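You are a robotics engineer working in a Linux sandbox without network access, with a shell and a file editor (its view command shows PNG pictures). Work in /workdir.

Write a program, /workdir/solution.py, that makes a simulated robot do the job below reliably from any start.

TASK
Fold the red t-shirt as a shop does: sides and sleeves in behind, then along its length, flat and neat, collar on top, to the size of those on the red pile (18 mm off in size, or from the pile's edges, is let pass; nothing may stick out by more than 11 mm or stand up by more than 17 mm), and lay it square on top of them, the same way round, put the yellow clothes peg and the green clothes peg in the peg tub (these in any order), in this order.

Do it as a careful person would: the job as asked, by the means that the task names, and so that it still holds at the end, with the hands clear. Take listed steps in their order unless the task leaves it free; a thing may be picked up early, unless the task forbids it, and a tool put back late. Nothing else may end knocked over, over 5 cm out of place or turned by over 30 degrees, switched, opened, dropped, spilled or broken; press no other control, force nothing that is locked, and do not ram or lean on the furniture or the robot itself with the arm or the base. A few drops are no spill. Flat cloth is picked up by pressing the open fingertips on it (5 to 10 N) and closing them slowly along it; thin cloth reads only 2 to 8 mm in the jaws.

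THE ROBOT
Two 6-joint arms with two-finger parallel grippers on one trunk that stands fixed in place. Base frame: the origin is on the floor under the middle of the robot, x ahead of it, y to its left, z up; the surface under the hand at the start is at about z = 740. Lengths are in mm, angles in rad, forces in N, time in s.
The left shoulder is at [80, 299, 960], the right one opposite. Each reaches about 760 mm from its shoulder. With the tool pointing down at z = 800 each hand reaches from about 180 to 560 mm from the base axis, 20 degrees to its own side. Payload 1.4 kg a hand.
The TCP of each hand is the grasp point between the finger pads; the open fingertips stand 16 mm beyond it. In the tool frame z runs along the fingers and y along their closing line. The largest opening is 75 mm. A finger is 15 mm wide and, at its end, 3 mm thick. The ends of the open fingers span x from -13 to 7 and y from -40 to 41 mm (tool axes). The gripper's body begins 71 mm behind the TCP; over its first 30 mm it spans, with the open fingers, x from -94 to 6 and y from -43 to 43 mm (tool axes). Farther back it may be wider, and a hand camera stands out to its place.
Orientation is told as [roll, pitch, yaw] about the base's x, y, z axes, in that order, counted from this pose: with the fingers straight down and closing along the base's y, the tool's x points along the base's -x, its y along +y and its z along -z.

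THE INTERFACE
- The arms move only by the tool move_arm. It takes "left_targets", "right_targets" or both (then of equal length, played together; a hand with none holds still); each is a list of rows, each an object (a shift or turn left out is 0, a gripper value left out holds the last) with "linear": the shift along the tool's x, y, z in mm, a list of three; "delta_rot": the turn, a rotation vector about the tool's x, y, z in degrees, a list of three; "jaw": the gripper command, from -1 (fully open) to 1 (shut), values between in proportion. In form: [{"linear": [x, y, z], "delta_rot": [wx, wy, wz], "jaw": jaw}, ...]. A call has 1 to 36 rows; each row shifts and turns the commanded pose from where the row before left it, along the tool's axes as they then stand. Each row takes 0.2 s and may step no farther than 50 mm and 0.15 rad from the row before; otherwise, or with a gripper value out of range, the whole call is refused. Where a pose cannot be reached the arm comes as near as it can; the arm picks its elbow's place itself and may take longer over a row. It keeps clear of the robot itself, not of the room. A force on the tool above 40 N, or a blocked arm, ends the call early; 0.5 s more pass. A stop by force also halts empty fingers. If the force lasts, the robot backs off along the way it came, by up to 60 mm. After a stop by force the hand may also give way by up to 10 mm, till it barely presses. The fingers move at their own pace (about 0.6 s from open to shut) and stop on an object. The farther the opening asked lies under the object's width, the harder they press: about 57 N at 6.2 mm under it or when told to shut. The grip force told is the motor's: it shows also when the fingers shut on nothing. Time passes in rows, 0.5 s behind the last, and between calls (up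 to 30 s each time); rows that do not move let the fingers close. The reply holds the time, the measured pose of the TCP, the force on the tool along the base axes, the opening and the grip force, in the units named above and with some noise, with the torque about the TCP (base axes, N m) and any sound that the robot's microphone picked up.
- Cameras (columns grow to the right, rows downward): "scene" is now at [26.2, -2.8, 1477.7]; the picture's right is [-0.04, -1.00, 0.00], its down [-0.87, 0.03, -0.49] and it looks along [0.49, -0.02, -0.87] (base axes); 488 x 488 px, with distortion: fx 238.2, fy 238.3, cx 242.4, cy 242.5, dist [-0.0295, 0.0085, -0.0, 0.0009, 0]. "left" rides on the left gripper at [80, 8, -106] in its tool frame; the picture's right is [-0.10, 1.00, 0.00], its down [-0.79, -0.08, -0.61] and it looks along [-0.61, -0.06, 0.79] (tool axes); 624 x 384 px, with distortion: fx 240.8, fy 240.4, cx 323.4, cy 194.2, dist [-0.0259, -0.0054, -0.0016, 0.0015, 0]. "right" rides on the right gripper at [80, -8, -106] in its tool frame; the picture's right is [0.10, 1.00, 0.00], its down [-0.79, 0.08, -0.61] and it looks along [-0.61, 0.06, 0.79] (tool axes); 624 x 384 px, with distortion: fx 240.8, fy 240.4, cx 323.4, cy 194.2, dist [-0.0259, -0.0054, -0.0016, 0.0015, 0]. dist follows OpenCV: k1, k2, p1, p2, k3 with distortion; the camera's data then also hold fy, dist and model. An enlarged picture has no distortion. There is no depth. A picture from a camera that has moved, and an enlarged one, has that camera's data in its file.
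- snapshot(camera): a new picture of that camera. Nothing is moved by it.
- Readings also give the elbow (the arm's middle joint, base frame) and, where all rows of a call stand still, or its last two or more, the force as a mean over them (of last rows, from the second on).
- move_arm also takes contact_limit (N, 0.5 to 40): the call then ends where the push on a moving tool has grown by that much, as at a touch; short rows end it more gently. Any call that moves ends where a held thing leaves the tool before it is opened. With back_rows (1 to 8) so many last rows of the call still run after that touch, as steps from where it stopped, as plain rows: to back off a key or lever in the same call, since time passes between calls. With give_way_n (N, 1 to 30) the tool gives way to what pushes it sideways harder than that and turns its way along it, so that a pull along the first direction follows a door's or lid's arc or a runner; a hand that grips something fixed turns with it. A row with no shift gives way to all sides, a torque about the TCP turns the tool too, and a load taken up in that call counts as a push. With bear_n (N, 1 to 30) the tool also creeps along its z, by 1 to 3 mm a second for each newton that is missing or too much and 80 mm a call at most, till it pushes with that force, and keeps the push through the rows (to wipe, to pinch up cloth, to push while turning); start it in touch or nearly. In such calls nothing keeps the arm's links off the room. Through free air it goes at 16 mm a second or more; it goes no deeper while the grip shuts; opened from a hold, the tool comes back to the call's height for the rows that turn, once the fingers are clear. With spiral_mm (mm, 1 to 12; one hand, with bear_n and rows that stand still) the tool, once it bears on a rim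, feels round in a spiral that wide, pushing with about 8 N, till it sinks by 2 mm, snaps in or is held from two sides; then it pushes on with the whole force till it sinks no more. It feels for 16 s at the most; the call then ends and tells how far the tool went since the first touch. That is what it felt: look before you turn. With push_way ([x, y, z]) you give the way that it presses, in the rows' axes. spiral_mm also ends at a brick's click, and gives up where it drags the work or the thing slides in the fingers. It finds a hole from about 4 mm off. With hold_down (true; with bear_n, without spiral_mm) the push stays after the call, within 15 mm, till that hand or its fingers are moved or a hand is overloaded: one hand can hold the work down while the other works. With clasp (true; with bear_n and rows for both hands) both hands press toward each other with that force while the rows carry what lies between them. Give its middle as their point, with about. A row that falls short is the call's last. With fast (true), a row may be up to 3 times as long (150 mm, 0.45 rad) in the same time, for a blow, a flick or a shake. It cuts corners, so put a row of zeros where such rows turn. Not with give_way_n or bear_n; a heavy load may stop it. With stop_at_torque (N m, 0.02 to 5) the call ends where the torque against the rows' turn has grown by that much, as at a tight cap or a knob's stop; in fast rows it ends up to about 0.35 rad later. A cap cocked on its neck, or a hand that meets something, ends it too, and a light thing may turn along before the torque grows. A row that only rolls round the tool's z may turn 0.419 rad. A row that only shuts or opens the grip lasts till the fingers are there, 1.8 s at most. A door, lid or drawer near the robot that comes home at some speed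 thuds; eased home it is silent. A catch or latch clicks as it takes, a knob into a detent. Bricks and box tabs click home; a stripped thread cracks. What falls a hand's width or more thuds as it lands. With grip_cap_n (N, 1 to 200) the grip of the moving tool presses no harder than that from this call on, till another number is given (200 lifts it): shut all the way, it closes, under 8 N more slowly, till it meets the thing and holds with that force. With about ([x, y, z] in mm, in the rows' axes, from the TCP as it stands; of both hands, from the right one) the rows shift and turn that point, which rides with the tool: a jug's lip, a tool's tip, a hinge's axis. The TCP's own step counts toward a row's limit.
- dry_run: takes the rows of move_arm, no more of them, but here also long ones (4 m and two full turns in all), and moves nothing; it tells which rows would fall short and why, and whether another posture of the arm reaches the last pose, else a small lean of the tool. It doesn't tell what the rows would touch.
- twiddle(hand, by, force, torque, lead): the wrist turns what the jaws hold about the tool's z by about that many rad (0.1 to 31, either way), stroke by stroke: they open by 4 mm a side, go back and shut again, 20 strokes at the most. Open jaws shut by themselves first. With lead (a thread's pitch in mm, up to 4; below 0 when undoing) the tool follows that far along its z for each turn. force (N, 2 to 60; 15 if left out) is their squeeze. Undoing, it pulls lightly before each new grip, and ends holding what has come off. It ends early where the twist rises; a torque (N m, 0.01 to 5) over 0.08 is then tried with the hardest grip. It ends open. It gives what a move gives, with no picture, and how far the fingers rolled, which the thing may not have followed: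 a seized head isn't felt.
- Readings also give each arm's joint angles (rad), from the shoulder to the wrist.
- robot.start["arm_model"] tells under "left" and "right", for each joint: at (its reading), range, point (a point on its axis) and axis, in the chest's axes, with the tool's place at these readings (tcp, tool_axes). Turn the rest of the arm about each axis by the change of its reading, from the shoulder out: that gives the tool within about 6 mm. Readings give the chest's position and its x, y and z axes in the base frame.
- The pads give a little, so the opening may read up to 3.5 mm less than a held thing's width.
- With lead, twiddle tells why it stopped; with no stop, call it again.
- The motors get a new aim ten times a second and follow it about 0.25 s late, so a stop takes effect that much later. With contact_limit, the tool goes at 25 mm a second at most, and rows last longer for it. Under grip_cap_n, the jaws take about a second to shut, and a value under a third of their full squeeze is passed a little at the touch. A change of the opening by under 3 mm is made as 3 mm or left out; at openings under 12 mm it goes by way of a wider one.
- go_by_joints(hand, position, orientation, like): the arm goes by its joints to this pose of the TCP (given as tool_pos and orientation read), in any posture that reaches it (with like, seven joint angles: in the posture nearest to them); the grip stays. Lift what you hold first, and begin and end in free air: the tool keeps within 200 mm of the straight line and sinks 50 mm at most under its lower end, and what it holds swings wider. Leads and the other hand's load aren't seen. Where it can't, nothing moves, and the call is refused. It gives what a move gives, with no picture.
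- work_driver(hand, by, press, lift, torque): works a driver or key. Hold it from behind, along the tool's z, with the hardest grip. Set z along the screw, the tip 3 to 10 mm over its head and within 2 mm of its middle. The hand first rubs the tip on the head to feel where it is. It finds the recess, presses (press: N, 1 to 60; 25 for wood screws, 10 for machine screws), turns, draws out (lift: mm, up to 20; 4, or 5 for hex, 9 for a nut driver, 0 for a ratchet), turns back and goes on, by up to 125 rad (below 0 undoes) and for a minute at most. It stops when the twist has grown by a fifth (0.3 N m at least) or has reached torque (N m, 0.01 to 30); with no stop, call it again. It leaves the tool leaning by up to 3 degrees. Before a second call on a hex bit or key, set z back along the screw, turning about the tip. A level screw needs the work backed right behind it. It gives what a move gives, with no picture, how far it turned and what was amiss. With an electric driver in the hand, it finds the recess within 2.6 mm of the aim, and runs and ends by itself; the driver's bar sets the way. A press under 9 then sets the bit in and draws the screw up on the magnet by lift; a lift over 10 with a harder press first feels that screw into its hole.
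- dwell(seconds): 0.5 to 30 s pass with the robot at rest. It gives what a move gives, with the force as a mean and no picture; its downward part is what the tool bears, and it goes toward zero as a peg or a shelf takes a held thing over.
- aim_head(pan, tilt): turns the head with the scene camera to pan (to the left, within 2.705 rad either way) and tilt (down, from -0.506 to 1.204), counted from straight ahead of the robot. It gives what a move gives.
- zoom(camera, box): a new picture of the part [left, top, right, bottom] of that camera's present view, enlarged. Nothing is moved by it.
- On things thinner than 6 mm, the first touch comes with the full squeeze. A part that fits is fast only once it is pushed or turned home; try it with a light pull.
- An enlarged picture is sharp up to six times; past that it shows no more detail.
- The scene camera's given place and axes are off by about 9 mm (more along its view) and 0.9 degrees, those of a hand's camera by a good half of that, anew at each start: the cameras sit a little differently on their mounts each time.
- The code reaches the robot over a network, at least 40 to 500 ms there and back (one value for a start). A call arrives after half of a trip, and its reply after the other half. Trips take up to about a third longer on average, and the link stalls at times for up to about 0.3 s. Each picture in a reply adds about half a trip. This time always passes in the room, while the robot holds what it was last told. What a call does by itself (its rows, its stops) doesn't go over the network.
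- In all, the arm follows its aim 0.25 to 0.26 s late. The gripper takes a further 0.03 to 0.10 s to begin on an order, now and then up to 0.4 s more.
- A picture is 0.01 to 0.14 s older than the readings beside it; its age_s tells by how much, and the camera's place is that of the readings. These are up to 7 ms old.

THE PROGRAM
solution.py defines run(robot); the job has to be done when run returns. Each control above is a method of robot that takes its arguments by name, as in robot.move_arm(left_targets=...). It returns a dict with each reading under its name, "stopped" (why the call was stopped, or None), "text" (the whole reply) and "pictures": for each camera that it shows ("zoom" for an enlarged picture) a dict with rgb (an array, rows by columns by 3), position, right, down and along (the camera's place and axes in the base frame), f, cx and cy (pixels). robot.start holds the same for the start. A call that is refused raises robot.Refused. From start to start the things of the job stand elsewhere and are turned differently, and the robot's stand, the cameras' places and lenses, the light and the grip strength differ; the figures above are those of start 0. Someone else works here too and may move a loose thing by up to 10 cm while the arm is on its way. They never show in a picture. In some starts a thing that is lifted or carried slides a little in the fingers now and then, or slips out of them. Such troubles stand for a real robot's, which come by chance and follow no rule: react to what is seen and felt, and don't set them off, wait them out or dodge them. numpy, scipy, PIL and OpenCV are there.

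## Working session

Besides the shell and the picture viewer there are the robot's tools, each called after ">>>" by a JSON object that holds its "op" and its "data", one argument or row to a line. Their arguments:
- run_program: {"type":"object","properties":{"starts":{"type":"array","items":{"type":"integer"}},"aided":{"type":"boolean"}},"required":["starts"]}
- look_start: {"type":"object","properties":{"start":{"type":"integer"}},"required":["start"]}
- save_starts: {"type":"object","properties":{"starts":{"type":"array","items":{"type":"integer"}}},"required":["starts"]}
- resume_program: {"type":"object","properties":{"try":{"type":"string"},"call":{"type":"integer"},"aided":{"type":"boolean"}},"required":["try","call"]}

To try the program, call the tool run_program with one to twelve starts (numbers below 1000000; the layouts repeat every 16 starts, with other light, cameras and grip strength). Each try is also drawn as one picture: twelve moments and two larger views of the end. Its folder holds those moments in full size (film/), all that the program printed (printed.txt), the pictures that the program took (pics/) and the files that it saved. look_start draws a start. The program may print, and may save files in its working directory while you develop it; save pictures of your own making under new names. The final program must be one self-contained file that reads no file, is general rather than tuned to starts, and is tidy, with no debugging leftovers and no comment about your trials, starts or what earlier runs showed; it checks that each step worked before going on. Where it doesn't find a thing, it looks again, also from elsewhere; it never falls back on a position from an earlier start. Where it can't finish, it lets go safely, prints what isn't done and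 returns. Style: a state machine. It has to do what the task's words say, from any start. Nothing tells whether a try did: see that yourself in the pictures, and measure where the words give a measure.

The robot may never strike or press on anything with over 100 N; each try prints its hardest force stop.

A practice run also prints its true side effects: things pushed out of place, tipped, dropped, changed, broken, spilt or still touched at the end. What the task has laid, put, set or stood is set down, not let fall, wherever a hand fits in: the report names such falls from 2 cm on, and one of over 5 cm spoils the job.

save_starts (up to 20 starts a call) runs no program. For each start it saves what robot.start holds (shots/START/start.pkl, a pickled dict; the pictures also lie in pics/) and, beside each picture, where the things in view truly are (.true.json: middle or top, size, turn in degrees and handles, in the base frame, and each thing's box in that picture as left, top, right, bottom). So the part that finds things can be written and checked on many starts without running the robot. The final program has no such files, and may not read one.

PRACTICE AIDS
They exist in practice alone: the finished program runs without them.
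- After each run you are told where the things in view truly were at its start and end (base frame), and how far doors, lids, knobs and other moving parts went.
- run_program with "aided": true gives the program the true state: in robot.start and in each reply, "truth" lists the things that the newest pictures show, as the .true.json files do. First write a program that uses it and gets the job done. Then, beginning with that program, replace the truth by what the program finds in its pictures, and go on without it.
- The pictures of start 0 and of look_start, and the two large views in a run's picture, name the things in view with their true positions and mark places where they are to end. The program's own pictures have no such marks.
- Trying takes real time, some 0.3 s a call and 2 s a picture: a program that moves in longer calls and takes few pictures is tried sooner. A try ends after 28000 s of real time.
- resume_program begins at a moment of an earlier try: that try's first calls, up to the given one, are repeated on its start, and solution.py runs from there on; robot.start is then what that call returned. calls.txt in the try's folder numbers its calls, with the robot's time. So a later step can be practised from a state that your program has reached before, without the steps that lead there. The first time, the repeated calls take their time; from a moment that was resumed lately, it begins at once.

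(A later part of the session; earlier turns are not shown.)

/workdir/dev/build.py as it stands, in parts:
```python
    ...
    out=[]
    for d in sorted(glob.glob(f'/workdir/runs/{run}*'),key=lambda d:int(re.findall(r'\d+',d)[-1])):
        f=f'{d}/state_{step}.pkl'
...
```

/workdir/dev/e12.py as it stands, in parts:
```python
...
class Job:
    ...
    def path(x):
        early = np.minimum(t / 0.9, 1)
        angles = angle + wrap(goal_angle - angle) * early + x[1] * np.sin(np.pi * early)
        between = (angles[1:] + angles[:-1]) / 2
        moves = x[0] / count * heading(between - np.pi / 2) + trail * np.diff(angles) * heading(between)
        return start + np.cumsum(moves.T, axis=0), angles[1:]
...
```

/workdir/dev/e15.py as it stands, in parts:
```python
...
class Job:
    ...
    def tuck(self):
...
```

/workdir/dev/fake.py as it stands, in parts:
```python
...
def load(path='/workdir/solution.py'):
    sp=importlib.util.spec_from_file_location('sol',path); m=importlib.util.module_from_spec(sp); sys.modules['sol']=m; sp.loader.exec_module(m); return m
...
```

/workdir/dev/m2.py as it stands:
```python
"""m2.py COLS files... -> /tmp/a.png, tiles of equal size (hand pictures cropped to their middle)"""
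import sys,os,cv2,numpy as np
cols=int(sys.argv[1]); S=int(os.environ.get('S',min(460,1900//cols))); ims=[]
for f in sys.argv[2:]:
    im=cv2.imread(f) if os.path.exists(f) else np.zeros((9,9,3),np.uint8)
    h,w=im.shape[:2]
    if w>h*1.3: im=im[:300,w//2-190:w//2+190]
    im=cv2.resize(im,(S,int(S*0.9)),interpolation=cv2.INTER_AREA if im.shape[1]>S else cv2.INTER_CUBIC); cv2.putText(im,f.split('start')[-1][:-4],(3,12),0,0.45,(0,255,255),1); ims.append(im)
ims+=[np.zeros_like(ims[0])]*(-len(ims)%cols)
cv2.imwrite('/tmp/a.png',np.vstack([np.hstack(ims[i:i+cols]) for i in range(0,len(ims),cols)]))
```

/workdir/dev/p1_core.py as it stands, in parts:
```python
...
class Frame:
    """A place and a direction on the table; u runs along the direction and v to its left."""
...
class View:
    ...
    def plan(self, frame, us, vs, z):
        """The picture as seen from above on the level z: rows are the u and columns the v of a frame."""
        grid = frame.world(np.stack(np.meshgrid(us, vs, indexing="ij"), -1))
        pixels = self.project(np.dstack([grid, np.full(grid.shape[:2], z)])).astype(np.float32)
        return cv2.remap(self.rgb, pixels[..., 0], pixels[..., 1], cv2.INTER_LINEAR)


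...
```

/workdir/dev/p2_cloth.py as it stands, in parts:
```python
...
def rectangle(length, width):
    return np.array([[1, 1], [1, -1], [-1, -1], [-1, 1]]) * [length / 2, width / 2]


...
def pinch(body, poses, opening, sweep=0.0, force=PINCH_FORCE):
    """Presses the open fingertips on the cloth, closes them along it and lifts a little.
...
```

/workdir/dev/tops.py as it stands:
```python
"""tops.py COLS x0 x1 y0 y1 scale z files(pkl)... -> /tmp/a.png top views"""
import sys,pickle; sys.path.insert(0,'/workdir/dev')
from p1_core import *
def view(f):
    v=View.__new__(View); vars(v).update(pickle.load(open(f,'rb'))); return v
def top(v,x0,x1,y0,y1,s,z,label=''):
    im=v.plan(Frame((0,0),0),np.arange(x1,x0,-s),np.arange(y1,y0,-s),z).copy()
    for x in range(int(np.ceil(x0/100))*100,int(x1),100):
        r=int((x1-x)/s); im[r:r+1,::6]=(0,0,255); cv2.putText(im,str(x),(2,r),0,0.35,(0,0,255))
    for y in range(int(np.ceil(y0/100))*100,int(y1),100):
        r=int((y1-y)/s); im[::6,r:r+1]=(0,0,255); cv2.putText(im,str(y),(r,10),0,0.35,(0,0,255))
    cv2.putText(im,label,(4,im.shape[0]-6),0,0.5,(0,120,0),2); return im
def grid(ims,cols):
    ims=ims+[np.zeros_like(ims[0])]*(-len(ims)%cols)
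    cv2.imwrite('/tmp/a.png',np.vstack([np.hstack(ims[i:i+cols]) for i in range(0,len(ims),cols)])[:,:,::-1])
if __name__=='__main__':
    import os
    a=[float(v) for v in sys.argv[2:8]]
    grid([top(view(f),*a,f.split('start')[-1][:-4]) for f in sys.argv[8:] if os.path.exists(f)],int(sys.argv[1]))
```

>>> {"op": "run_program", "data": {
  "starts": [0,1,2,3,4,5,6,7,8,9,12,15],
  "aided": true
}}

```text
start 0: the program ran to its end; ended at 261 s after 203 calls; force stops 0; side effects: none; picture: runs/028_start0/film.png
truly, at the start (base frame, mm): red t-shirt middle [457.0, -104.0, 742.0], its own corners (two of the hem, then the upper outer ends) [[197.0, 78.0, 742.0], [197.0, -286.0, 743.0], [584.0, -378.0, 742.0], [584.0, 170.0, 742.0]], the middle of its top edge [681.0, -104.0, 742.0], 100% lying open; yellow clothes peg middle [304.0, 363.0, 748.0], turned 162.0 degrees; tub top [435.0, 290.0, 744.0], turned -90.0 degrees; green clothes peg middle [339.0, 225.0, 748.0], turned -67.0 degrees; peg tub middle [435.0, 290.0, 760.0], turned -90.0 degrees
truly, at the end (base frame, mm): red t-shirt middle [366.0, -527.0, 792.0], its own corners (two of the hem, then the upper outer ends) [[471.0, -453.0, 790.0], [457.0, -593.0, 786.0], [419.0, -506.0, 787.0], [448.0, -527.0, 787.0]], the middle of its top edge [497.0, -540.0, 783.0], 32% lying open; yellow clothes peg middle [304.0, 363.0, 748.0], turned 162.0 degrees; tub top [435.0, 290.0, 744.0], turned -90.0 degrees; green clothes peg middle [339.0, 225.0, 748.0], turned -67.0 degrees; peg tub middle [435.0, 290.0, 760.0], turned -90.0 degrees
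t 260.4

start 1: the program ran to its end; ended at 274 s after 194 calls; force stops 0; side effects: none; picture: runs/028_start1/film.png
truly, at the start (base frame, mm): red t-shirt middle [448.0, -185.0, 742.0], its own corners (two of the hem, then the upper outer ends) [[186.0, -6.0, 742.0], [191.0, -371.0, 743.0], [578.0, -458.0, 742.0], [571.0, 91.0, 742.0]], the middle of its top edge [672.0, -182.0, 742.0], 100% lying open; yellow clothes peg middle [345.0, 145.0, 748.0], turned -109.0 degrees; tub top [435.0, 190.0, 744.0], turned -90.0 degrees; green clothes peg middle [238.0, 128.0, 748.0], turned 124.0 degrees; peg tub middle [435.0, 190.0, 760.0], turned -90.0 degrees
truly, at the end (base frame, mm): red t-shirt middle [360.0, -599.0, 791.0], its own corners (two of the hem, then the upper outer ends) [[458.0, -535.0, 789.0], [460.0, -640.0, 788.0], [433.0, -609.0, 797.0], [418.0, -606.0, 792.0]], the middle of its top edge [483.0, -590.0, 783.0], 31% lying open; yellow clothes peg middle [345.0, 145.0, 748.0], turned -109.0 degrees; tub top [435.0, 190.0, 744.0], turned -90.0 degrees; green clothes peg middle [238.0, 128.0, 748.0], turned 124.0 degrees; peg tub middle [435.0, 190.0, 760.0], turned -90.0 degrees
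t 273.8

start 2: the program ran to its end; ended at 346 s after 214 calls; force stops 0; side effects: none; picture: runs/028_start2/film.png
truly, at the start (base frame, mm): red t-shirt middle [507.0, -250.0, 742.0], its own corners (two of the hem, then the upper outer ends) [[242.0, -75.0, 742.0], [253.0, -439.0, 743.0], [641.0, -521.0, 742.0], [626.0, 28.0, 742.0]], the middle of its top edge [731.0, -244.0, 742.0], 100% lying open; yellow clothes peg middle [382.0, 193.0, 748.0], turned 110.0 degrees; tub top [485.0, 140.0, 744.0], turned -90.0 degrees; green clothes peg middle [364.0, -13.0, 748.0], turned -179.0 degrees; peg tub middle [485.0, 140.0, 760.0], turned -90.0 degrees
truly, at the end (base frame, mm): red t-shirt middle [448.0, -682.0, 791.0], its own corners (two of the hem, then the upper outer ends) [[550.0, -622.0, 784.0], [537.0, -752.0, 787.0], [522.0, -701.0, 788.0], [502.0, -699.0, 794.0]], the middle of its top edge [580.0, -677.0, 783.0], 31% lying open; yellow clothes peg middle [382.0, 193.0, 748.0], turned 110.0 degrees; tub top [485.0, 140.0, 744.0], turned -90.0 degrees; green clothes peg middle [363.0, 70.0, 748.0], turned -178.0 degrees; peg tub middle [485.0, 140.0, 760.0], turned -90.0 degrees
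t 344.7

start 3: the program ran to its end; ended at 233 s after 189 calls; force stops 0; side effects: none; picture: runs/028_start3/film.png
truly, at the start (base frame, mm): red t-shirt middle [494.0, -245.0, 742.0], its own corners (two of the hem, then the upper outer ends) [[234.0, -63.0, 742.0], [234.0, -427.0, 743.0], [621.0, -520.0, 743.0], [621.0, 29.0, 743.0]], the middle of its top edge [718.0, -245.0, 742.0], 100% lying open; yellow clothes peg middle [335.0, 137.0, 748.0], turned -81.0 degrees; tub top [485.0, 140.0, 744.0], turned -90.0 degrees; green clothes peg middle [342.0, 43.0, 748.0], turned -178.0 degrees; peg tub middle [485.0, 140.0, 760.0], turned -90.0 degrees
truly, at the end (base frame, mm): red t-shirt middle [381.0, -654.0, 793.0], its own corners (two of the hem, then the upper outer ends) [[490.0, -587.0, 785.0], [471.0, -733.0, 783.0], [456.0, -683.0, 788.0], [424.0, -674.0, 787.0]], the middle of its top edge [508.0, -636.0, 783.0], 30% lying open; yellow clothes peg middle [335.0, 137.0, 748.0], turned -81.0 degrees; tub top [485.0, 140.0, 744.0], turned -90.0 degrees; green clothes peg middle [342.0, 43.0, 748.0], turned -178.0 degrees; peg tub middle [485.0, 140.0, 760.0], turned -90.0 degrees
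t 233.3

start 4: the program ran to its end; ended at 254 s after 193 calls; force stops 0; side effects: none; picture: runs/028_start4/film.png
truly, at the start (base frame, mm): red t-shirt middle [494.0, -295.0, 742.0], its own corners (two of the hem, then the upper outer ends) [[234.0, -113.0, 742.0], [234.0, -477.0, 743.0], [621.0, -569.0, 743.0], [621.0, -21.0, 743.0]], the middle of its top edge [718.0, -295.0, 742.0], 100% lying open; yellow clothes peg middle [322.0, 144.0, 748.0], turned -77.0 degrees; tub top [485.0, 90.0, 744.0], turned -90.0 degrees; green clothes peg middle [310.0, 54.0, 748.0], turned -146.0 degrees; peg tub middle [485.0, 90.0, 760.0], turned -90.0 degrees
truly, at the end (base frame, mm): red t-shirt middle [372.0, -732.0, 793.0], its own corners (two of the hem, then the upper outer ends) [[484.0, -694.0, 787.0], [461.0, -790.0, 789.0], [449.0, -744.0, 788.0], [402.0, -760.0, 793.0]], the middle of its top edge [501.0, -728.0, 783.0], 31% lying open; yellow clothes peg middle [322.0, 144.0, 748.0], turned -77.0 degrees; green clothes peg middle [310.0, 54.0, 748.0], turned -146.0 degrees; peg tub middle [485.0, 90.0, 760.0], turned -90.0 degrees
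t 254.3

start 5: the program ran to its end; ended at 306 s after 222 calls; force stops 0; side effects: none; picture: runs/028_start5/film.png
truly, at the start (base frame, mm): red t-shirt middle [524.0, -289.0, 742.0], its own corners (two of the hem, then the upper outer ends) [[270.0, -99.0, 742.0], [259.0, -464.0, 743.0], [642.0, -567.0, 743.0], [659.0, -19.0, 742.0]], the middle of its top edge [748.0, -296.0, 742.0], 100% lying open; yellow clothes peg middle [337.0, 168.0, 748.0], turned -113.0 degrees; tub top [535.0, 90.0, 744.0], turned -90.0 degrees; green clothes peg middle [391.0, 12.0, 748.0], turned 108.0 degrees; peg tub middle [535.0, 90.0, 760.0], turned -90.0 degrees
truly, at the end (base frame, mm): red t-shirt middle [426.0, -674.0, 790.0], its own corners (two of the hem, then the upper outer ends) [[517.0, -564.0, 742.0], [487.0, -763.0, 787.0], [476.0, -664.0, 786.0], [475.0, -685.0, 790.0]], the middle of its top edge [559.0, -704.0, 783.0], 32% lying open; yellow clothes peg middle [337.0, 168.0, 748.0], turned -113.0 degrees; green clothes peg middle [390.0, 40.0, 748.0], turned 180.0 degrees; peg tub middle [535.0, 90.0, 760.0], turned -90.0 degrees
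t 305.3

start 6: the program ran to its end; ended at 313 s after 200 calls; force stops 0; side effects: none; picture: runs/028_start6/film.png
truly, at the start (base frame, mm): red t-shirt middle [444.0, -245.0, 742.0], its own corners (two of the hem, then the upper outer ends) [[184.0, -63.0, 742.0], [184.0, -427.0, 743.0], [571.0, -520.0, 743.0], [571.0, 29.0, 743.0]], the middle of its top edge [668.0, -245.0, 742.0], 100% lying open; yellow clothes peg middle [217.0, 217.0, 748.0], turned -1.0 degrees; tub top [435.0, 140.0, 744.0], turned -90.0 degrees; green clothes peg middle [281.0, 74.0, 748.0], turned 4.0 degrees; peg tub middle [435.0, 140.0, 760.0], turned -90.0 degrees
truly, at the end (base frame, mm): red t-shirt middle [406.0, -686.0, 795.0], its own corners (two of the hem, then the upper outer ends) [[507.0, -629.0, 785.0], [475.0, -737.0, 786.0], [458.0, -681.0, 787.0], [450.0, -688.0, 790.0]], the middle of its top edge [527.0, -665.0, 783.0], 30% lying open; yellow clothes peg middle [217.0, 217.0, 748.0], turned -1.0 degrees; tub top [435.0, 140.0, 744.0], turned -90.0 degrees; green clothes peg middle [281.0, 74.0, 748.0], turned 4.0 degrees; peg tub middle [435.0, 140.0, 760.0], turned -90.0 degrees
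t 312.9

start 7: the program ran to its end; ended at 299 s after 216 calls; force stops 0; side effects: none; picture: runs/028_start7/film.png
truly, at the start (base frame, mm): red t-shirt middle [459.0, -194.0, 742.0], its own corners (two of the hem, then the upper outer ends) [[196.0, -17.0, 742.0], [203.0, -382.0, 743.0], [591.0, -466.0, 743.0], [580.0, 83.0, 742.0]], the middle of its top edge [683.0, -189.0, 742.0], 100% lying open; yellow clothes peg middle [282.0, 242.0, 748.0], turned 173.0 degrees; tub top [435.0, 190.0, 744.0], turned -90.0 degrees; green clothes peg middle [350.0, 44.0, 748.0], turned -141.0 degrees; peg tub middle [435.0, 190.0, 760.0], turned -90.0 degrees
truly, at the end (base frame, mm): red t-shirt middle [331.0, -582.0, 793.0], its own corners (two of the hem, then the upper outer ends) [[463.0, -564.0, 783.0], [403.0, -638.0, 787.0], [402.0, -578.0, 795.0], [366.0, -630.0, 797.0]], the middle of its top edge [451.0, -608.0, 783.0], 28% lying open; yellow clothes peg middle [282.0, 242.0, 748.0], turned 173.0 degrees; tub top [435.0, 190.0, 744.0], turned -90.0 degrees; green clothes peg middle [314.0, 96.0, 748.0], turned 179.0 degrees; peg tub middle [435.0, 190.0, 760.0], turned -90.0 degrees
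t 299.0

start 8: the program ran to its end; ended at 255 s after 210 calls; force stops 0; side effects: none; picture: runs/028_start8/film.png
truly, at the start (base frame, mm): red t-shirt middle [494.0, -95.0, 742.0], its own corners (two of the hem, then the upper outer ends) [[234.0, 87.0, 742.0], [234.0, -277.0, 743.0], [621.0, -370.0, 743.0], [621.0, 179.0, 743.0]], the middle of its top edge [718.0, -95.0, 742.0], 100% lying open; yellow clothes peg middle [362.0, 314.0, 748.0], turned 3.0 degrees; tub top [485.0, 290.0, 744.0], turned -90.0 degrees; green clothes peg middle [265.0, 125.0, 748.0], turned 168.0 degrees; peg tub middle [485.0, 290.0, 760.0], turned -90.0 degrees; folded red t-shirt middle [361.0, -420.0, 771.0], turned -88.0 degrees
truly, at the end (base frame, mm): red t-shirt middle [339.0, -427.0, 793.0], its own corners (two of the hem, then the upper outer ends) [[446.0, -345.0, 786.0], [412.0, -486.0, 785.0], [413.0, -458.0, 790.0], [379.0, -442.0, 797.0]], the middle of its top edge [464.0, -410.0, 783.0], 31% lying open; yellow clothes peg middle [362.0, 314.0, 748.0], turned 3.0 degrees; green clothes peg middle [265.0, 125.0, 748.0], turned 168.0 degrees; peg tub middle [485.0, 290.0, 760.0], turned -90.0 degrees; folded red t-shirt middle [374.0, -425.0, 771.0], turned -88.0 degrees; folded red t-shirt middle [373.0, -435.0, 750.0], turned -91.0 degrees
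t 254.9

start 9: the program ran to its end; ended at 290 s after 205 calls; force stops 0; side effects: none; picture: runs/028_start9/film.png
truly, at the start (base frame, mm): red t-shirt middle [454.0, -89.0, 742.0], its own corners (two of the hem, then the upper outer ends) [[186.0, 82.0, 742.0], [203.0, -283.0, 743.0], [593.0, -357.0, 742.0], [568.0, 191.0, 742.0]], the middle of its top edge [678.0, -79.0, 742.0], 100% lying open; yellow clothes peg middle [219.0, 344.0, 748.0], turned -113.0 degrees; tub top [435.0, 290.0, 744.0], turned -90.0 degrees; green clothes peg middle [264.0, 244.0, 748.0], turned 26.0 degrees; peg tub middle [435.0, 290.0, 760.0], turned -90.0 degrees
truly, at the end (base frame, mm): red t-shirt middle [364.0, -485.0, 793.0], its own corners (two of the hem, then the upper outer ends) [[433.0, -403.0, 790.0], [475.0, -519.0, 786.0], [403.0, -447.0, 786.0], [434.0, -472.0, 791.0]], the middle of its top edge [495.0, -475.0, 783.0], 31% lying open; yellow clothes peg middle [219.0, 344.0, 748.0], turned -113.0 degrees; tub top [435.0, 290.0, 744.0], turned -90.0 degrees; green clothes peg middle [264.0, 244.0, 748.0], turned 26.0 degrees; peg tub middle [435.0, 290.0, 760.0], turned -90.0 degrees
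t 289.2

start 12: the program ran to its end; ended at 240 s after 194 calls; force stops 0; side effects: ts pile was pushed out of place; ts tee is still touched; picture: runs/028_start12/film.png
truly, at the start (base frame, mm): red t-shirt middle [544.0, -195.0, 742.0], its own corners (two of the hem, then the upper outer ends) [[284.0, -13.0, 742.0], [284.0, -377.0, 743.0], [671.0, -470.0, 743.0], [671.0, 79.0, 743.0]], the middle of its top edge [768.0, -195.0, 742.0], 100% lying open; yellow clothes peg middle [299.0, 234.0, 748.0], turned 112.0 degrees; tub top [486.0, 226.0, 744.0], turned 57.0 degrees; green clothes peg middle [440.0, 34.0, 748.0], turned 178.0 degrees; peg tub middle [486.0, 226.0, 760.0], turned 57.0 degrees
truly, at the end (base frame, mm): red t-shirt middle [316.0, -335.0, 792.0], its own corners (two of the hem, then the upper outer ends) [[458.0, -281.0, 789.0], [409.0, -417.0, 793.0], [376.0, -335.0, 787.0], [360.0, -357.0, 791.0]], the middle of its top edge [435.0, -350.0, 789.0], 30% lying open; yellow clothes peg middle [299.0, 234.0, 748.0], turned 112.0 degrees; tub top [486.0, 226.0, 744.0], turned 57.0 degrees; folded red t-shirt middle [326.0, -344.0, 771.0], turned -101.0 degrees; folded red t-shirt middle [335.0, -367.0, 750.0], turned -103.0 degrees
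trouble in roll right hand would fall short: row 1, 2 (row 1: the arm would meet the robot's body; short by 12.0 mm and 0.087 rad; another posture of the arm reaches the last pose)
t 239.8

start 15: the program ran to its end; ended at 236 s after 187 calls; force stops 0; side effects: none; picture: runs/028_start15/film.png
truly, at the start (base frame, mm): red t-shirt middle [515.0, -94.0, 742.0], its own corners (two of the hem, then the upper outer ends) [[259.0, 93.0, 742.0], [252.0, -272.0, 743.0], [637.0, -371.0, 742.0], [647.0, 178.0, 742.0]], the middle of its top edge [739.0, -98.0, 742.0], 100% lying open; yellow clothes peg middle [366.0, 388.0, 748.0], turned -112.0 degrees; tub top [485.0, 290.0, 744.0], turned -90.0 degrees; green clothes peg middle [297.0, 273.0, 748.0], turned 60.0 degrees; peg tub middle [485.0, 290.0, 760.0], turned -90.0 degrees
truly, at the end (base frame, mm): red t-shirt middle [389.0, -501.0, 790.0], its own corners (two of the hem, then the upper outer ends) [[510.0, -445.0, 788.0], [502.0, -571.0, 788.0], [457.0, -512.0, 787.0], [444.0, -487.0, 787.0]], the middle of its top edge [509.0, -485.0, 786.0], 32% lying open; yellow clothes peg middle [366.0, 388.0, 748.0], turned -112.0 degrees; tub top [485.0, 290.0, 744.0], turned -90.0 degrees; green clothes peg middle [297.0, 273.0, 748.0], turned 60.0 degrees; peg tub middle [485.0, 290.0, 760.0], turned -90.0 degrees
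t 236.1
```

```bash
cd /workdir && for s in 0 1 2 3 4 5 6 7 8 9 12 15; do echo "== $s $(grep -h 'grip widths' runs/028_start$s/log.txt | cut -c12- | tr '\n' ' ') $(grep -h '^widths' runs/028_start$s/log.txt | cut -c1-22)"; grep -h '^b3 truth\|^c2 truth\|^f3 truth\|^pile \|^barred' runs/028_start$s/log.txt | cut -c1-150; done; cat > dev/onpile.py <<'E'
"""onpile.py RUN NAME [z] -> top views in the top slab's true frame"""
import sys,re,glob,os; sys.path.insert(0,'/workdir/dev')
from tops import *
run,name=sys.argv[1:3]; z=float(sys.argv[3]) if len(sys.argv)>3 else 793; ims=[]
for d in sorted(glob.glob(f'/workdir/runs/{run}*'),key=lambda d:int(re.findall(r'\d+',d)[-1])):
    if not os.path.exists(f'{d}/{name}.pkl'): continue
    st=[f for f in (f'{d}/state_return_pile.pkl',f'{d}/state_end.pkl') if os.path.exists(f)]
    if not st: continue
    p=pickle.load(open(st[0 if name[0]=='f' else -1],'rb'))['job']['pile']; F=Frame(*p[1:]); s=0.75
    im=view(f'{d}/{name}.pkl').plan(F,np.arange(170,-170,-s),np.arange(160,-160,-s),z).copy()
    for g,c in ((0,(0,0,255)),(18,(0,160,0))):
        cv2.rectangle(im,(int((160-107.5-g)/s),int((170-122-g)/s)),(int((160+107.5+g)/s),int((170+122+g)/s)),c,1)
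    cv2.putText(im,d.split('start')[-1],(4,16),0,0.6,(0,0,0),2); ims.append(im)
grid(ims,min(4,len(ims)))
E
python3 dev/onpile.py 028 f3
```

```text
== 0  [6.7, 7.4]  [6.7, 6.4]  widths [213.  195.7] e
pile off [-7.5 -1.5] 0.7821659973419468
b3 truth top 781.0 neck [666.0, -62.0, 742.0] own [[361, -17, 742], [377, -121, 748], [563, -7, 741], [586, -115, 746]]
c2 truth top 1051.0 neck [392.0, -82.0, 803.0] own [[353, -15, 830], [353, -131, 824], [346, -47, 876], [367, -92, 849]]
f3 truth top 814.0 neck [470.0, -306.0, 783.0] own [[433, -224, 790], [438, -366, 786], [388, -283, 787], [420, -300, 787]]
pile moved [0. 0.] 0.0
pile back [15.2 -9.7] 0.0 lower [ 12.3 -19.8]
== 1  [6.5, 5.7]  [7.0, 6.0]  widths [204.1 209.4] e
pile off [-7.4 -0.9] 0.5404691976729492
b3 truth top 788.0 neck [657.0, -83.0, 742.0] own [[340, -39, 741], [377, -145, 742], [567, -37, 741], [566, -120, 745]]
c2 truth top 1052.0 neck [288.0, -91.0, 812.0] own [[253, -19, 825], [262, -134, 822], [258, -93, 847], [271, -108, 871]]
barred 0 left hand would fall short: row 10, 11 (row 10: the arm would meet the robot's body; short by 5.0 mm and 0.0 rad; another posture of the arm 
f3 truth top 818.0 neck [459.0, -323.0, 783.0] own [[436, -270, 790], [435, -373, 788], [409, -342, 797], [394, -339, 792]]
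pile moved [0. 0.] 0.0
pile back [ 15.2 -10.4] 0.0 lower [ 16.7 -26.6]
== 2  [6.8, 6.2]  [7.4, 7.4]  widths [212.2 221.3] e
pile off [-12.    4.1] -5.139589778433668
b3 truth top 774.0 neck [659.0, -66.0, 742.0] own [[371, -53, 743], [375, -149, 742], [576, -60, 741], [572, -129, 751]]
c2 truth top 1055.0 neck [410.0, -79.0, 804.0] own [[370, -33, 818], [370, -158, 830], [372, -95, 856], [385, -115, 873]]
f3 truth top 819.0 neck [460.0, -329.0, 783.0] own [[435, -283, 785], [415, -410, 787], [403, -356, 787], [381, -354, 793]]
pile moved [0. 0.] 0.0
pile back [ 2. 25.] 1.0000000000000142 lower [ 0. 16.]
== 3  [6.7, 5.2]  [6.7, 6.3]  widths [204.5 222.2] e
pile off [-14.    0.2] -1.5963675934716433
c2 truth top 1074.0 neck [498.0, -81.0, 833.0] own [[486, -32, 836], [459, -178, 836], [474, -118, 876], [481, -130, 904]]
f3 truth top 829.0 neck [411.0, -329.0, 783.0] own [[399, -284, 786], [373, -428, 786], [356, -375, 789], [327, -365, 792]]
pile moved [0. 0.] 0.0
pile back [15.9 -4.3] 2.0000000000000027 lower [ 17.6 -23.3]
== 4  [5.9, 5.6]  [6.8, 6.8]  widths [210.6 206.8] e
pile off [-15.2  -0.3] -6.336117384019648
b3 truth top 778.0 neck [663.0, -108.0, 742.0] own [[325, -98, 742], [368, -168, 743], [573, -67, 741], [572, -165, 753]]
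c2 truth top 1052.0 neck [401.0, -112.0, 814.0] own [[361, -74, 810], [360, -177, 830], [369, -130, 852], [375, -156, 889]]
f3 truth top 821.0 neck [462.0, -354.0, 783.0] own [[446, -322, 787], [424, -417, 789], [411, -372, 788], [365, -387, 793]]
pile moved [0. 0.] 0.0
pile back [14.2 -6.5] 0.0 lower [ 11.8 -23.6]
== 5  [7.4, 5.8]  [6.9, 5.1]  [7.0, 6.4]  widths [219.4 206.1] e
pile off [-9.6 -7.4] -9.79453370135387
b3 truth top 783.0 neck [674.0, -128.0, 742.0] own [[383, -14, 748], [356, -186, 747], [588, -68, 741], [577, -148, 750]]
c2 truth top 1071.0 neck [341.0, -108.0, 832.0] own [[301, 9, 858], [311, -179, 855], [300, -84, 888], [317, -111, 901]]
barred 0 right hand would fall short: row 10 (row 10: the arm would meet the robot's body; short by 14.0 mm and 0.0 rad; no clear posture reaches the 
f3 truth top 818.0 neck [413.0, -364.0, 783.0] own [[359, -234, 742], [347, -427, 785], [330, -333, 786], [330, -353, 791]]
pile moved [0. 0.] 0.0
pile back [15.3 -4. ] 4.000000000000005 lower [ 27.7 -29.3]
== 6  [6.3, 6.5]  [5.8, 5.3]  [6.5, 6.3]  widths [204.8 217.7] e
pile off [-12.6  -2.9] -8.904898875237938
b3 truth top 779.0 neck [668.0, -90.0, 742.0] own [[382, -58, 744], [368, -146, 749], [578, -67, 741], [579, -148, 746]]
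c2 truth top 1071.0 neck [398.0, -94.0, 829.0] own [[360, -34, 838], [356, -161, 850], [354, -101, 889], [370, -121, 893]]
f3 truth top 823.0 neck [426.0, -331.0, 784.0] own [[414, -296, 787], [368, -397, 786], [359, -340, 788], [352, -348, 792]]
pile moved [0. 0.] 0.0
pile back [  8.6 -20.2] 1.9999999999999774 lower [ 16.2 -43.3]
== 7  [7.8, 5.9]  [8.1, 5.2]  [8.5, 6.7]  widths [207.6 198.6] e
pile off [-2.9 -3.9] -7.289459223382282
b3 truth top 779.0 neck [663.0, -77.0, 742.0] own [[360, -48, 741], [370, -146, 746], [573, -29, 741], [572, -146, 746]]
c2 truth top 1064.0 neck [385.0, -78.0, 832.0] own [[359, -26, 824], [354, -131, 843], [357, -62, 873], [365, -127, 901]]
f3 truth top 811.0 neck [435.0, -335.0, 783.0] own [[441, -297, 785], [389, -379, 788], [381, -312, 796], [352, -371, 800]]
pile moved [0. 0.] 0.0
pile back [18.2  5.9] 0.9999999999999887 lower [ 25.7 -34.4]
== 8  [8.0, 7.3]  [6.3, 5.0]  [6.5, 6.3]  widths [218.  229.4] e
pile off [-7.3 -2.9] 0.2559798984412527
b3 truth top 789.0 neck [668.0, -71.0, 742.0] own [[359, -32, 742], [367, -136, 745], [576, -64, 741], [577, -122, 745]]
c2 truth top 1070.0 neck [397.0, -74.0, 829.0] own [[360, -10, 837], [361, -147, 850], [362, -104, 883], [366, -108, 898]]
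f3 truth top 822.0 neck [436.0, -313.0, 783.0] own [[416, -249, 787], [386, -390, 785], [384, -363, 792], [351, -345, 803]]
pile moved [0. 0.] 0.0
pile back [12.8 -5.5] 0.0 lower [ 11.5 -15.4]
== 9  [6.6, 6.3]  [6.6, 6.6]  widths [206.7 195.5] e
pile off [-7.4  0.8] 2.283456080160397
b3 truth top 783.0 neck [663.0, -97.0, 742.0] own [[272, -65, 742], [362, -169, 744], [563, -26, 741], [575, -112, 744]]
c2 truth top 1052.0 neck [295.0, -104.0, 807.0] own [[250, -12, 830], [262, -150, 818], [236, -64, 874], [263, -114, 874]]
barred 0 left hand would fall short: row 11, 12 (row 11: the arm would meet the robot's body; short by 3.0 mm and 0.0 rad; no clear posture reaches th
barred 0.15 left hand would fall short: row 14 (row 14: the arm would meet the robot's body; short by 3.0 mm and 0.0 rad; another posture of the arm r
f3 truth top 822.0 neck [452.0, -354.0, 783.0] own [[402, -275, 791], [429, -395, 786], [365, -315, 789], [392, -343, 792]]
pile moved [0. 0.] 0.0
pile back [16.9 -7. ] -0.9999999999999887 lower [ 18.4 -13.5]
== 12  [6.2, 6.5]  [7.0, 7.3]  widths [208.5 212.3] e
pile off [-21.9 -14.4] -8.484913625707891
b3 truth top 774.0 neck [698.0, -108.0, 742.0] own [[420, -32, 742], [403, -126, 744], [608, -56, 741], [603, -149, 746]]
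c2 truth top 1053.0 neck [424.0, -71.0, 818.0] own [[412, 7, 809], [382, -139, 818], [381, -63, 874], [389, -98, 884]]
barred 0 right hand would fall short: row 11, 12 (row 11: the arm would meet the robot's body; short by 8.0 mm and 0.07 rad; no clear posture reaches 
barred 0.15 right hand would fall short: row 11 (row 11: the arm would meet the robot's body; short by 7.0 mm and 0.07 rad; no clear posture reaches t
== 15  [6.9, 6.2]  widths [214.8 213.5] e
pile off [-12.1  -0.6] -0.7265814106037096
c2 truth top 1051.0 neck [426.0, -67.0, 816.0] own [[371, -13, 801], [371, -141, 814], [381, -87, 864], [383, -76, 873]]
f3 truth top 818.0 neck [462.0, -304.0, 786.0] own [[464, -265, 788], [455, -391, 788], [411, -331, 787], [398, -306, 787]]
pile moved [0. 0.] 0.0
pile back [ 15.2 -12.1] -1.0000000000000142 lower [ 17.4 -23.3]
```

View /tmp/a.png

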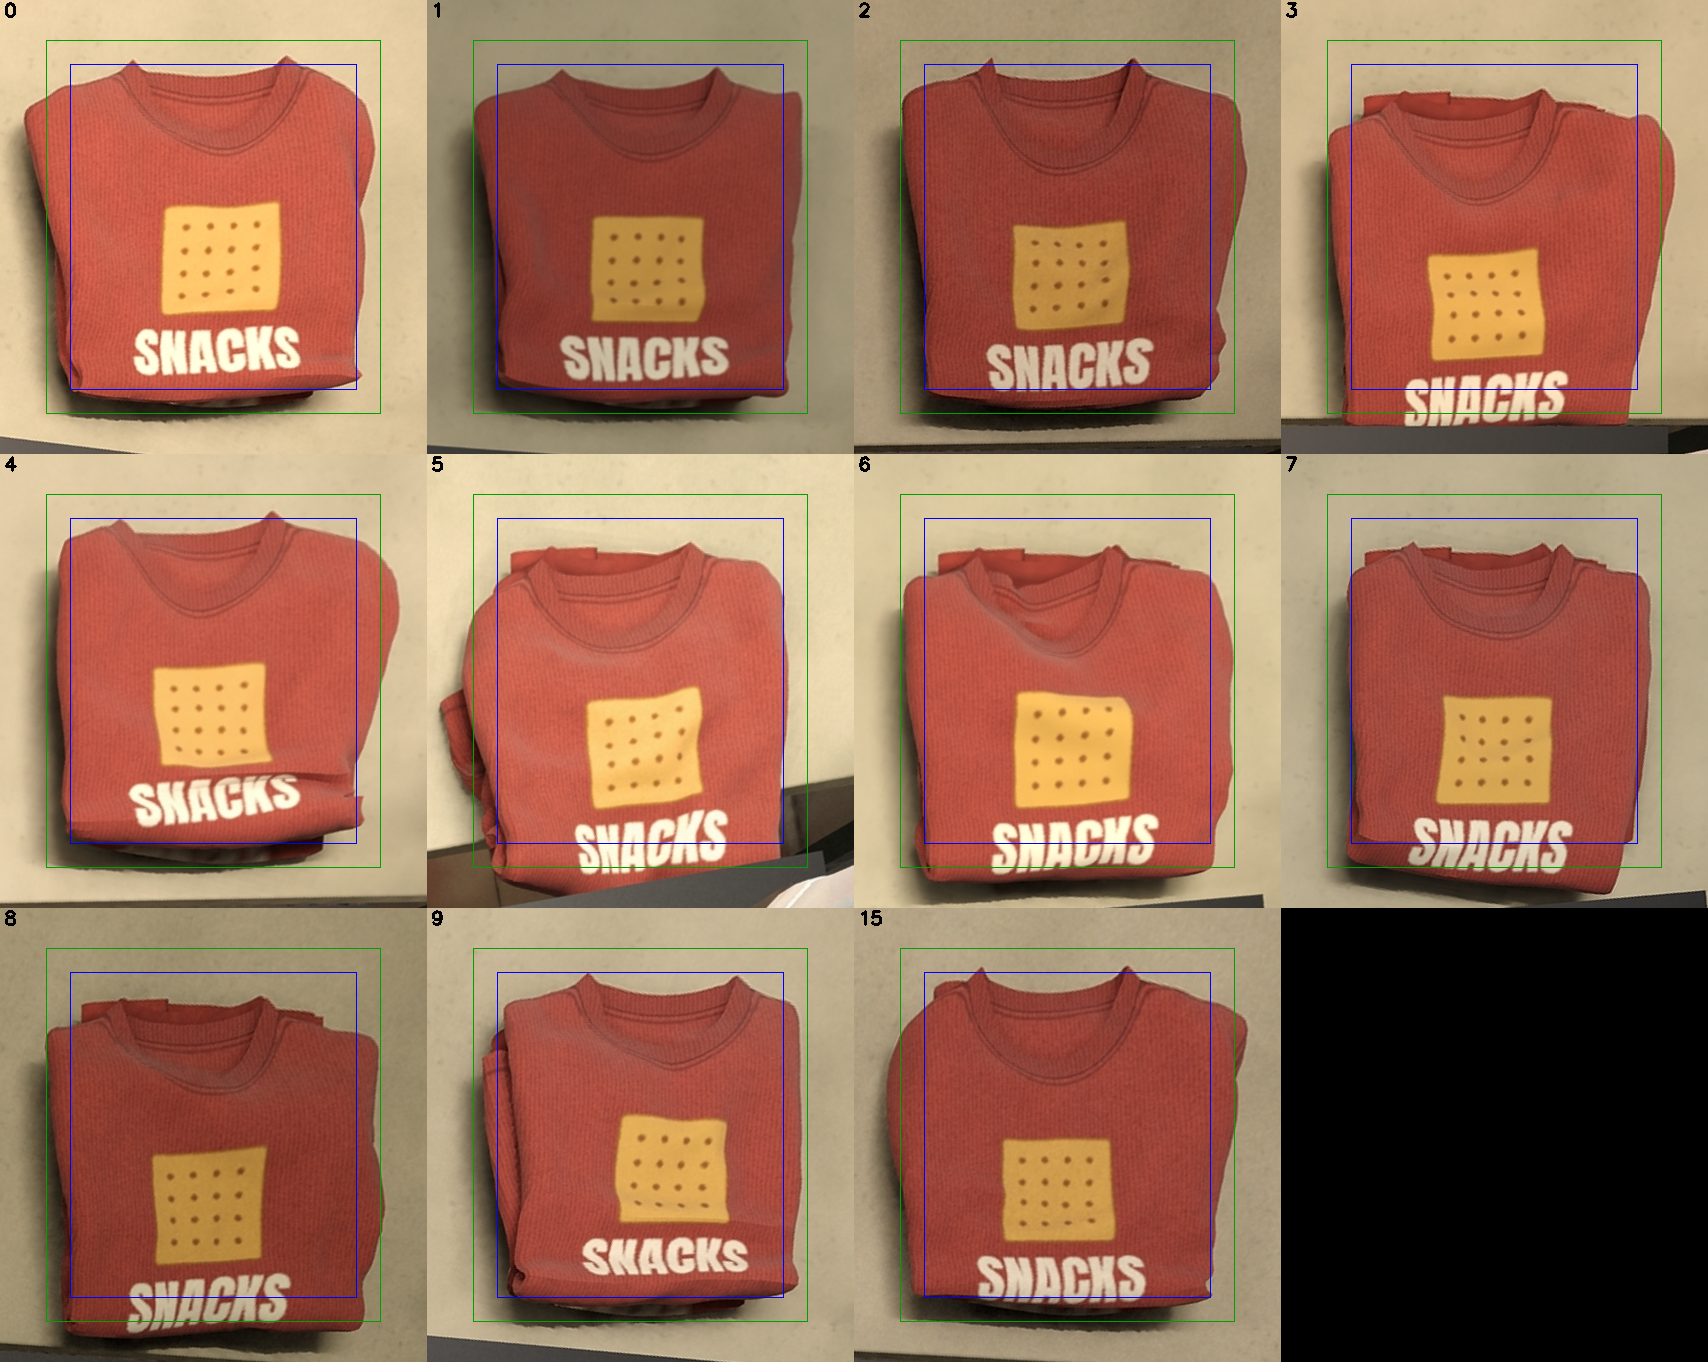

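```bash
cd /workdir
grep -h '^g2 truth' runs/028_start{0,1,2,3,4,5,6,7,8,9,15}/log.txt | cut -c1-20 | tr '\n' ' '; S=380 python3 dev/m2.py 5 runs/028_start{7,6,1,15}/{c2left,c2right,f3left,f3right,g1right}.jpg
```

```text
g2 truth top 815.0 n g2 truth top 818.0 n g2 truth top 819.0 n g2 truth top 830.0 n g2 truth top 818.0 n g2 truth top 815.0 n g2 truth top 820.0 n g2 truth top 814.0 n g2 truth top 822.0 n g2 truth top 822.0 n g2 truth top 817.0 n 
```

View /tmp/a.png

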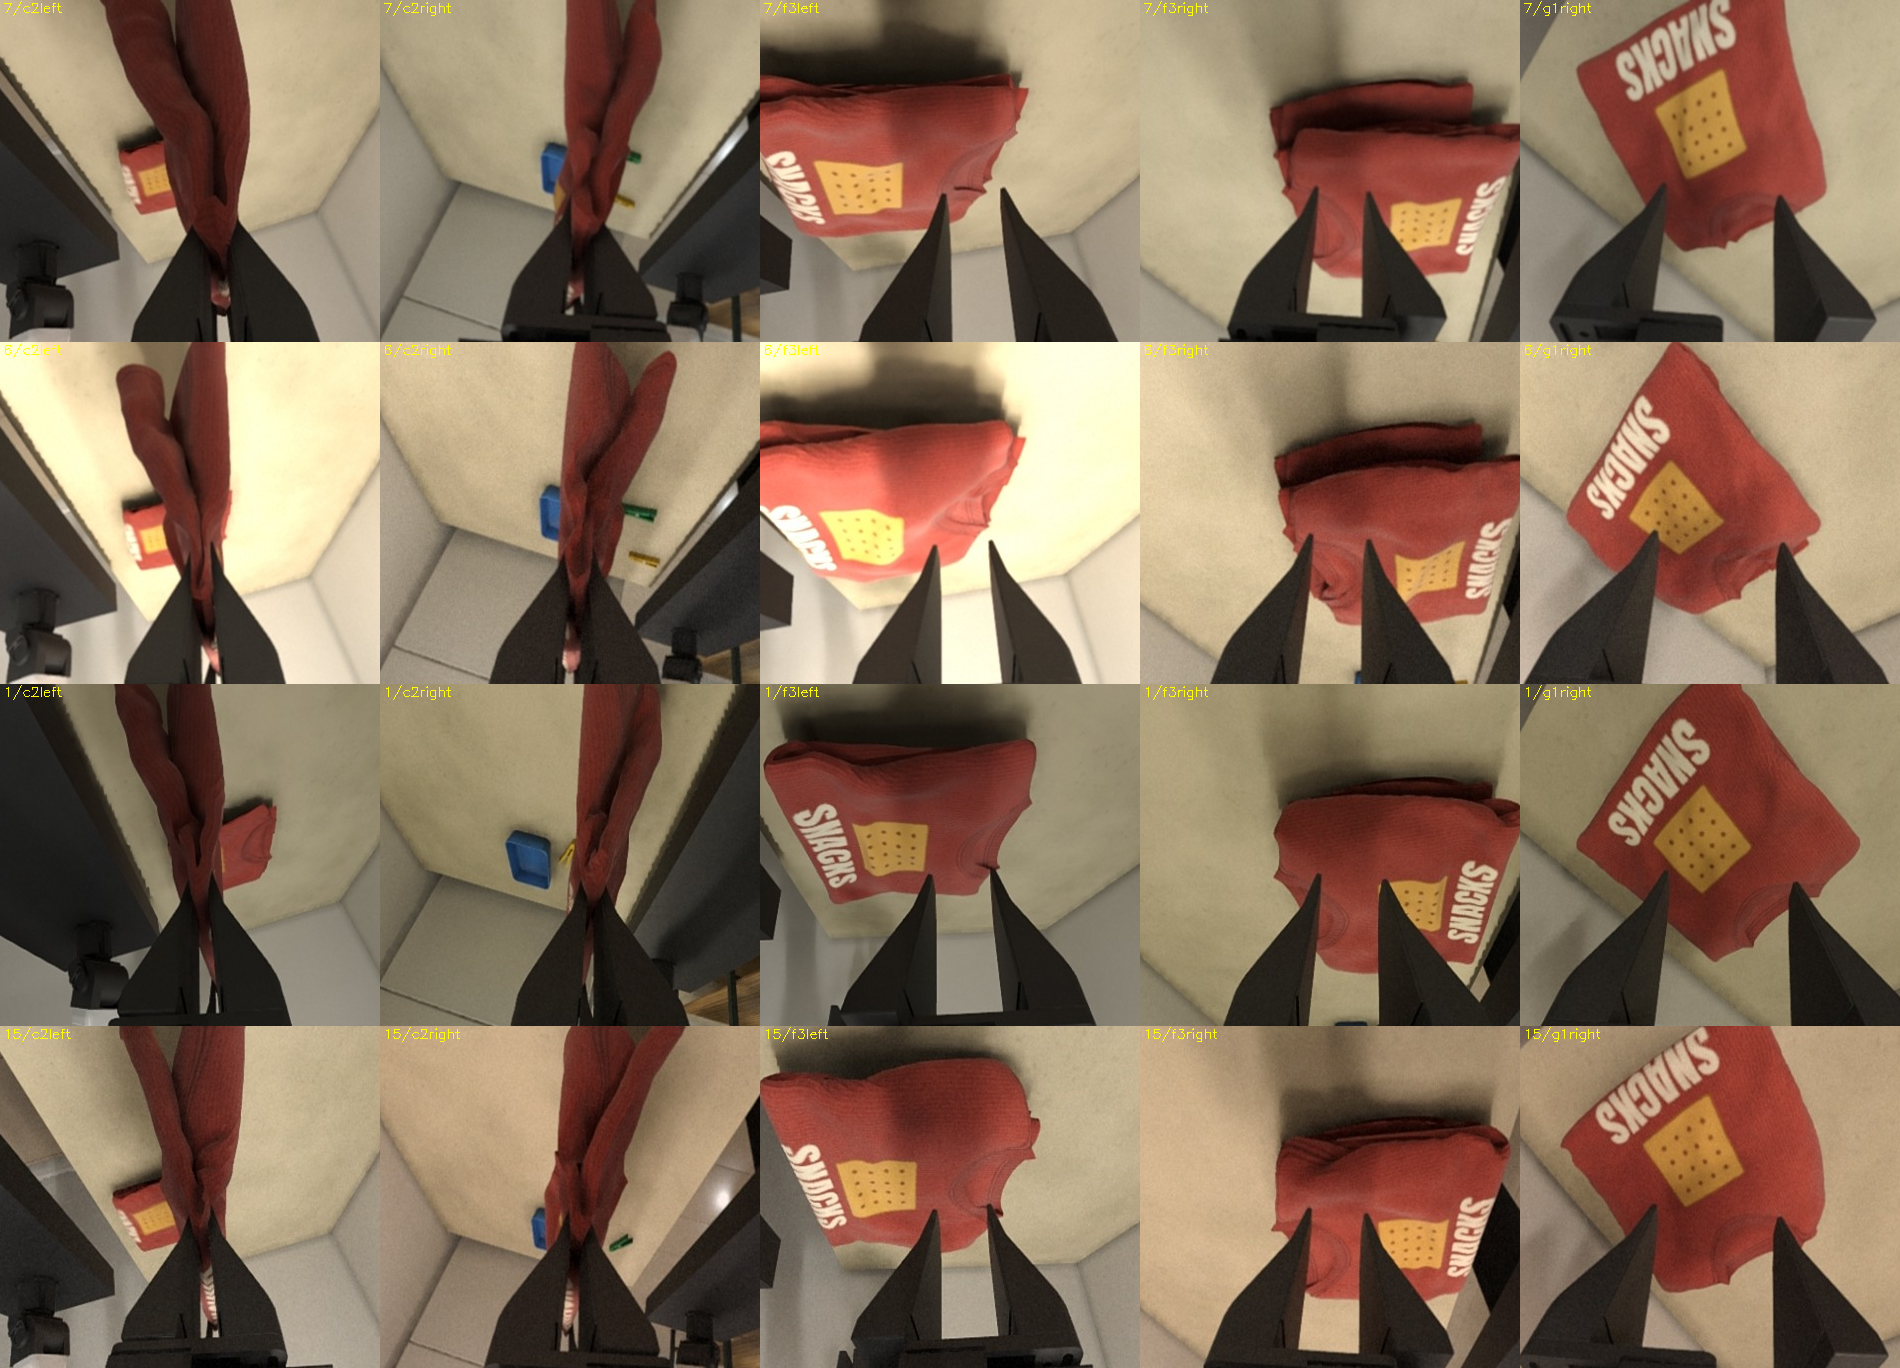

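```bash
cd /workdir && for s in 0 1 2 3 4 5 6 7 8 9 12 15; do echo "== $s"; grep -h '^piles\|^drag miss\|^pressed' runs/028_start$s/log.txt | awk '!s[$0]++' | cut -c1-90 | sed 's/\.0//g' | tr '\n' ' '; echo; done; cat > dev/t_pile.py <<'E'
import sys,re,glob,os; sys.path.insert(0,'/workdir/dev')
from tops import *
ims=[]
for s in (0,2,4,5,7,9,12,15):
    d=f'/workdir/runs/028_start{s}'
    f=[f for f in (f'{d}/state_tuck.pkl',f'{d}/state_roll.pkl') if os.path.exists(f)][0]
    F=Frame(*pickle.load(open(f,'rb'))['job']['pile'][1:]); k=0.75
    im=view(f'{d}/e1.pkl').plan(F,np.arange(160,-160,-k),np.arange(160,-160,-k),775).copy()
    for u in (-100,0,100): im[int((160-u)/k),::5]=(0,0,255); im[::5,int((160-u)/k)]=(0,0,255)
    ims.append(im)
grid(ims,4)
E
python3 dev/t_pile.py
```

```text
== 0
piles [([363, -525, 771], -91), ([360, -534, 750], -93)] pressed [-5.2  4.5 -2.6] [-1.4  1.   7.3] drag miss [-5.5  5. ] [-0.9 -3.9  6.4] piles [([352, -319, 771], -83), ([355, -323, 750], -86)] pressed [-7.4  1.2  0.4] [ 0.7  1.4 11.7] drag miss [ 11.8 -16.9] [-0.7  4.2  7.4] piles [([378, -535, 771], -91), ([375, -545, 750], -93)] 
== 1
piles [([358, -585, 771], -85), ([360, -590, 750], -88)] pressed [-3.2  2.3 -0.1] [0.6 0.2 9.5] drag miss [-4.4  4.4] [ 0.5 -5.   9.1] piles [([351, -328, 771], -86), ([352, -345, 750], -89)] pressed [-8.9  1.   1.4] [-2.4  1.1 11.8] drag miss [ 13.7 -17.5] [-3.8  6.8  6.7] piles [([374, -594, 771], -85), ([377, -610, 750], -87)] 
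== 2
piles [([455, -680, 771], -90), ([453, -689, 750], -93)] pressed [-6.4  4.2 -1.8] [-3.7  3.5  7.9] drag miss [-8.3  9.7] [-0.2 -3.1  7.5] piles [([344, -333, 771], -91), ([341, -344, 750], -93)] pressed [-6.7  2.6  1.6] [0.7 0.4 6.3] drag miss [  6.6 -15. ] [0.6 1.  2.5] piles [([457, -655, 771], -89), ([455, -664, 750], -92)] 
== 3
piles [([403, -647, 771], -89), ([401, -655, 750], -91)] pressed [-4.2  3.8 -0.8] [ 0.2 -0.5 11.1] drag miss [-10.6   7. ] [-0.8 -4.5  8.3] piles [([326, -346, 771], -90), ([324, -368, 750], -92)] pressed [-6.1  4.  -0.2] [-0.8  1.4 11. ] drag miss [ 14.  -17.5] [0.8 3.9 8.8] piles [([419, -651, 771], -87), ([421, -670, 750], -89)] 
== 4
piles [([370, -723, 771], -92), ([367, -733, 750], -95)] pressed [-4.7  6.1 -2.6] [ 1.5 -2.2  9.9] drag miss [-9.   8.1] [-1.1 -2.6  7.2] piles [([346, -361, 771], -91), ([344, -377, 750], -93)] pressed [-6.9  4.1  1.1] [-0.1  0.1  9.9] drag miss [  5.5 -16.3] [0.8 1.4 9.1] piles [([384, -730, 771], -92), ([381, -747, 750], -94)] 
== 5
piles [([457, -684, 771], -110), ([452, -689, 750], -113)] pressed [-5.4  5.9 -0.1] [-0.4 -0.4 11.5] drag miss [-9.6  2.3] [ 0.7 -4.1  7.9] piles [([326, -364, 771], -100), ([332, -396, 750], -102)] pressed [-8.   2.4  0.5] [ 0.3  0.5 10.9] drag miss [ 10.5 -21.1] [-2.1  3.1  6.9] piles [([470, -693, 771], -106), ([473, -721, 750], -108)] 
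== 6
piles [([436, -666, 771], -89), ([434, -674, 750], -91)] pressed [-6.3  4.2 -2.3] [ 2.1 -0.8 11.6] drag miss [-12.4   7.6] [ 0.  -4.4  7.9] piles [([346, -345, 771], -95), ([346, -375, 750], -94)] pressed [-9.   3.3  2.1] [-0.6 -1.2 14.1] drag miss [  9.8 -32. ] [-2.8  3.7  7.9] piles [([445, -686, 771], -87), ([453, -709, 750], -87)] 
== 7
piles [([347, -588, 771], -102), ([343, -601, 750], -105)] pressed [-4.   1.  -0.5] [-1.9  2.7  9.4] drag miss [-3.   5.8] [ 0.1 -4.9  8.7] piles [([347, -332, 771], -95), ([350, -371, 750], -96)] pressed [-9.8  2.7  4.2] [0.  0.4 8.5] drag miss [ 13.6 -15.8] [-1.1  4.7  5.5] piles [([366, -586, 771], -101), ([365, -627, 750], -102)] 
== 8
piles [([361, -420, 771], -88), ([359, -427, 750], -91)] pressed [-3.9  2.5 -2.2] [-0.2  0.8  7. ] drag miss [-4.7  3.9] [ 0.5 -3.8  8. ] piles [([349, -334, 771], -86), ([351, -343, 750], -89)] pressed [-6.6  2.7  0.8] [ 1.4  0.2 10.9] drag miss [ 12.3 -12.9] [-0.9  3.1  7.8] piles [([374, -425, 771], -88), ([373, -435, 750], -91)] 
== 9
piles [([362, -474, 771], -77), ([365, -475, 750], -80)] pressed [-3.6  0.5 -1. ] [0.1 1.4 7.8] drag miss [-5.7  6.1] [-0.4 -4.7  9.2] piles [([340, -343, 771], -85), ([342, -353, 750], -87)] pressed [-9.1  1.7  1.6] [-2.6 -0.5 10.7] drag miss [ 18.1 -11.9] [-0.5  3.   8.3] piles [([380, -477, 771], -78), ([383, -483, 750], -81)] 
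== 12
piles [([593, -609, 771], -102), ([589, -622, 750], -104)] pressed [-8.1  5.9 -2.8] [-2.6  2.4 11.1] drag miss [-18.8   2.8] [ 1.3 -3.6  7.8] piles [([326, -344, 771], -101), ([335, -367, 750], -103)] 
== 15
piles [([383, -491, 771], -86), ([384, -497, 750], -89)] pressed [-5.3  3.4 -1.6] [-1.6  0.5  6.7] drag miss [-8.7  5.8] [ 0.5 -5.5  7.6] piles [([353, -321, 771], -87), ([355, -332, 750], -89)] pressed [-6.3  1.8  0.6] [-0.9  0.7 10.1] drag miss [ 13.2 -16.5] [-0.5  3.5  7.1] piles [([399, -502, 771], -87), ([402, -513, 750], -89)] 
```

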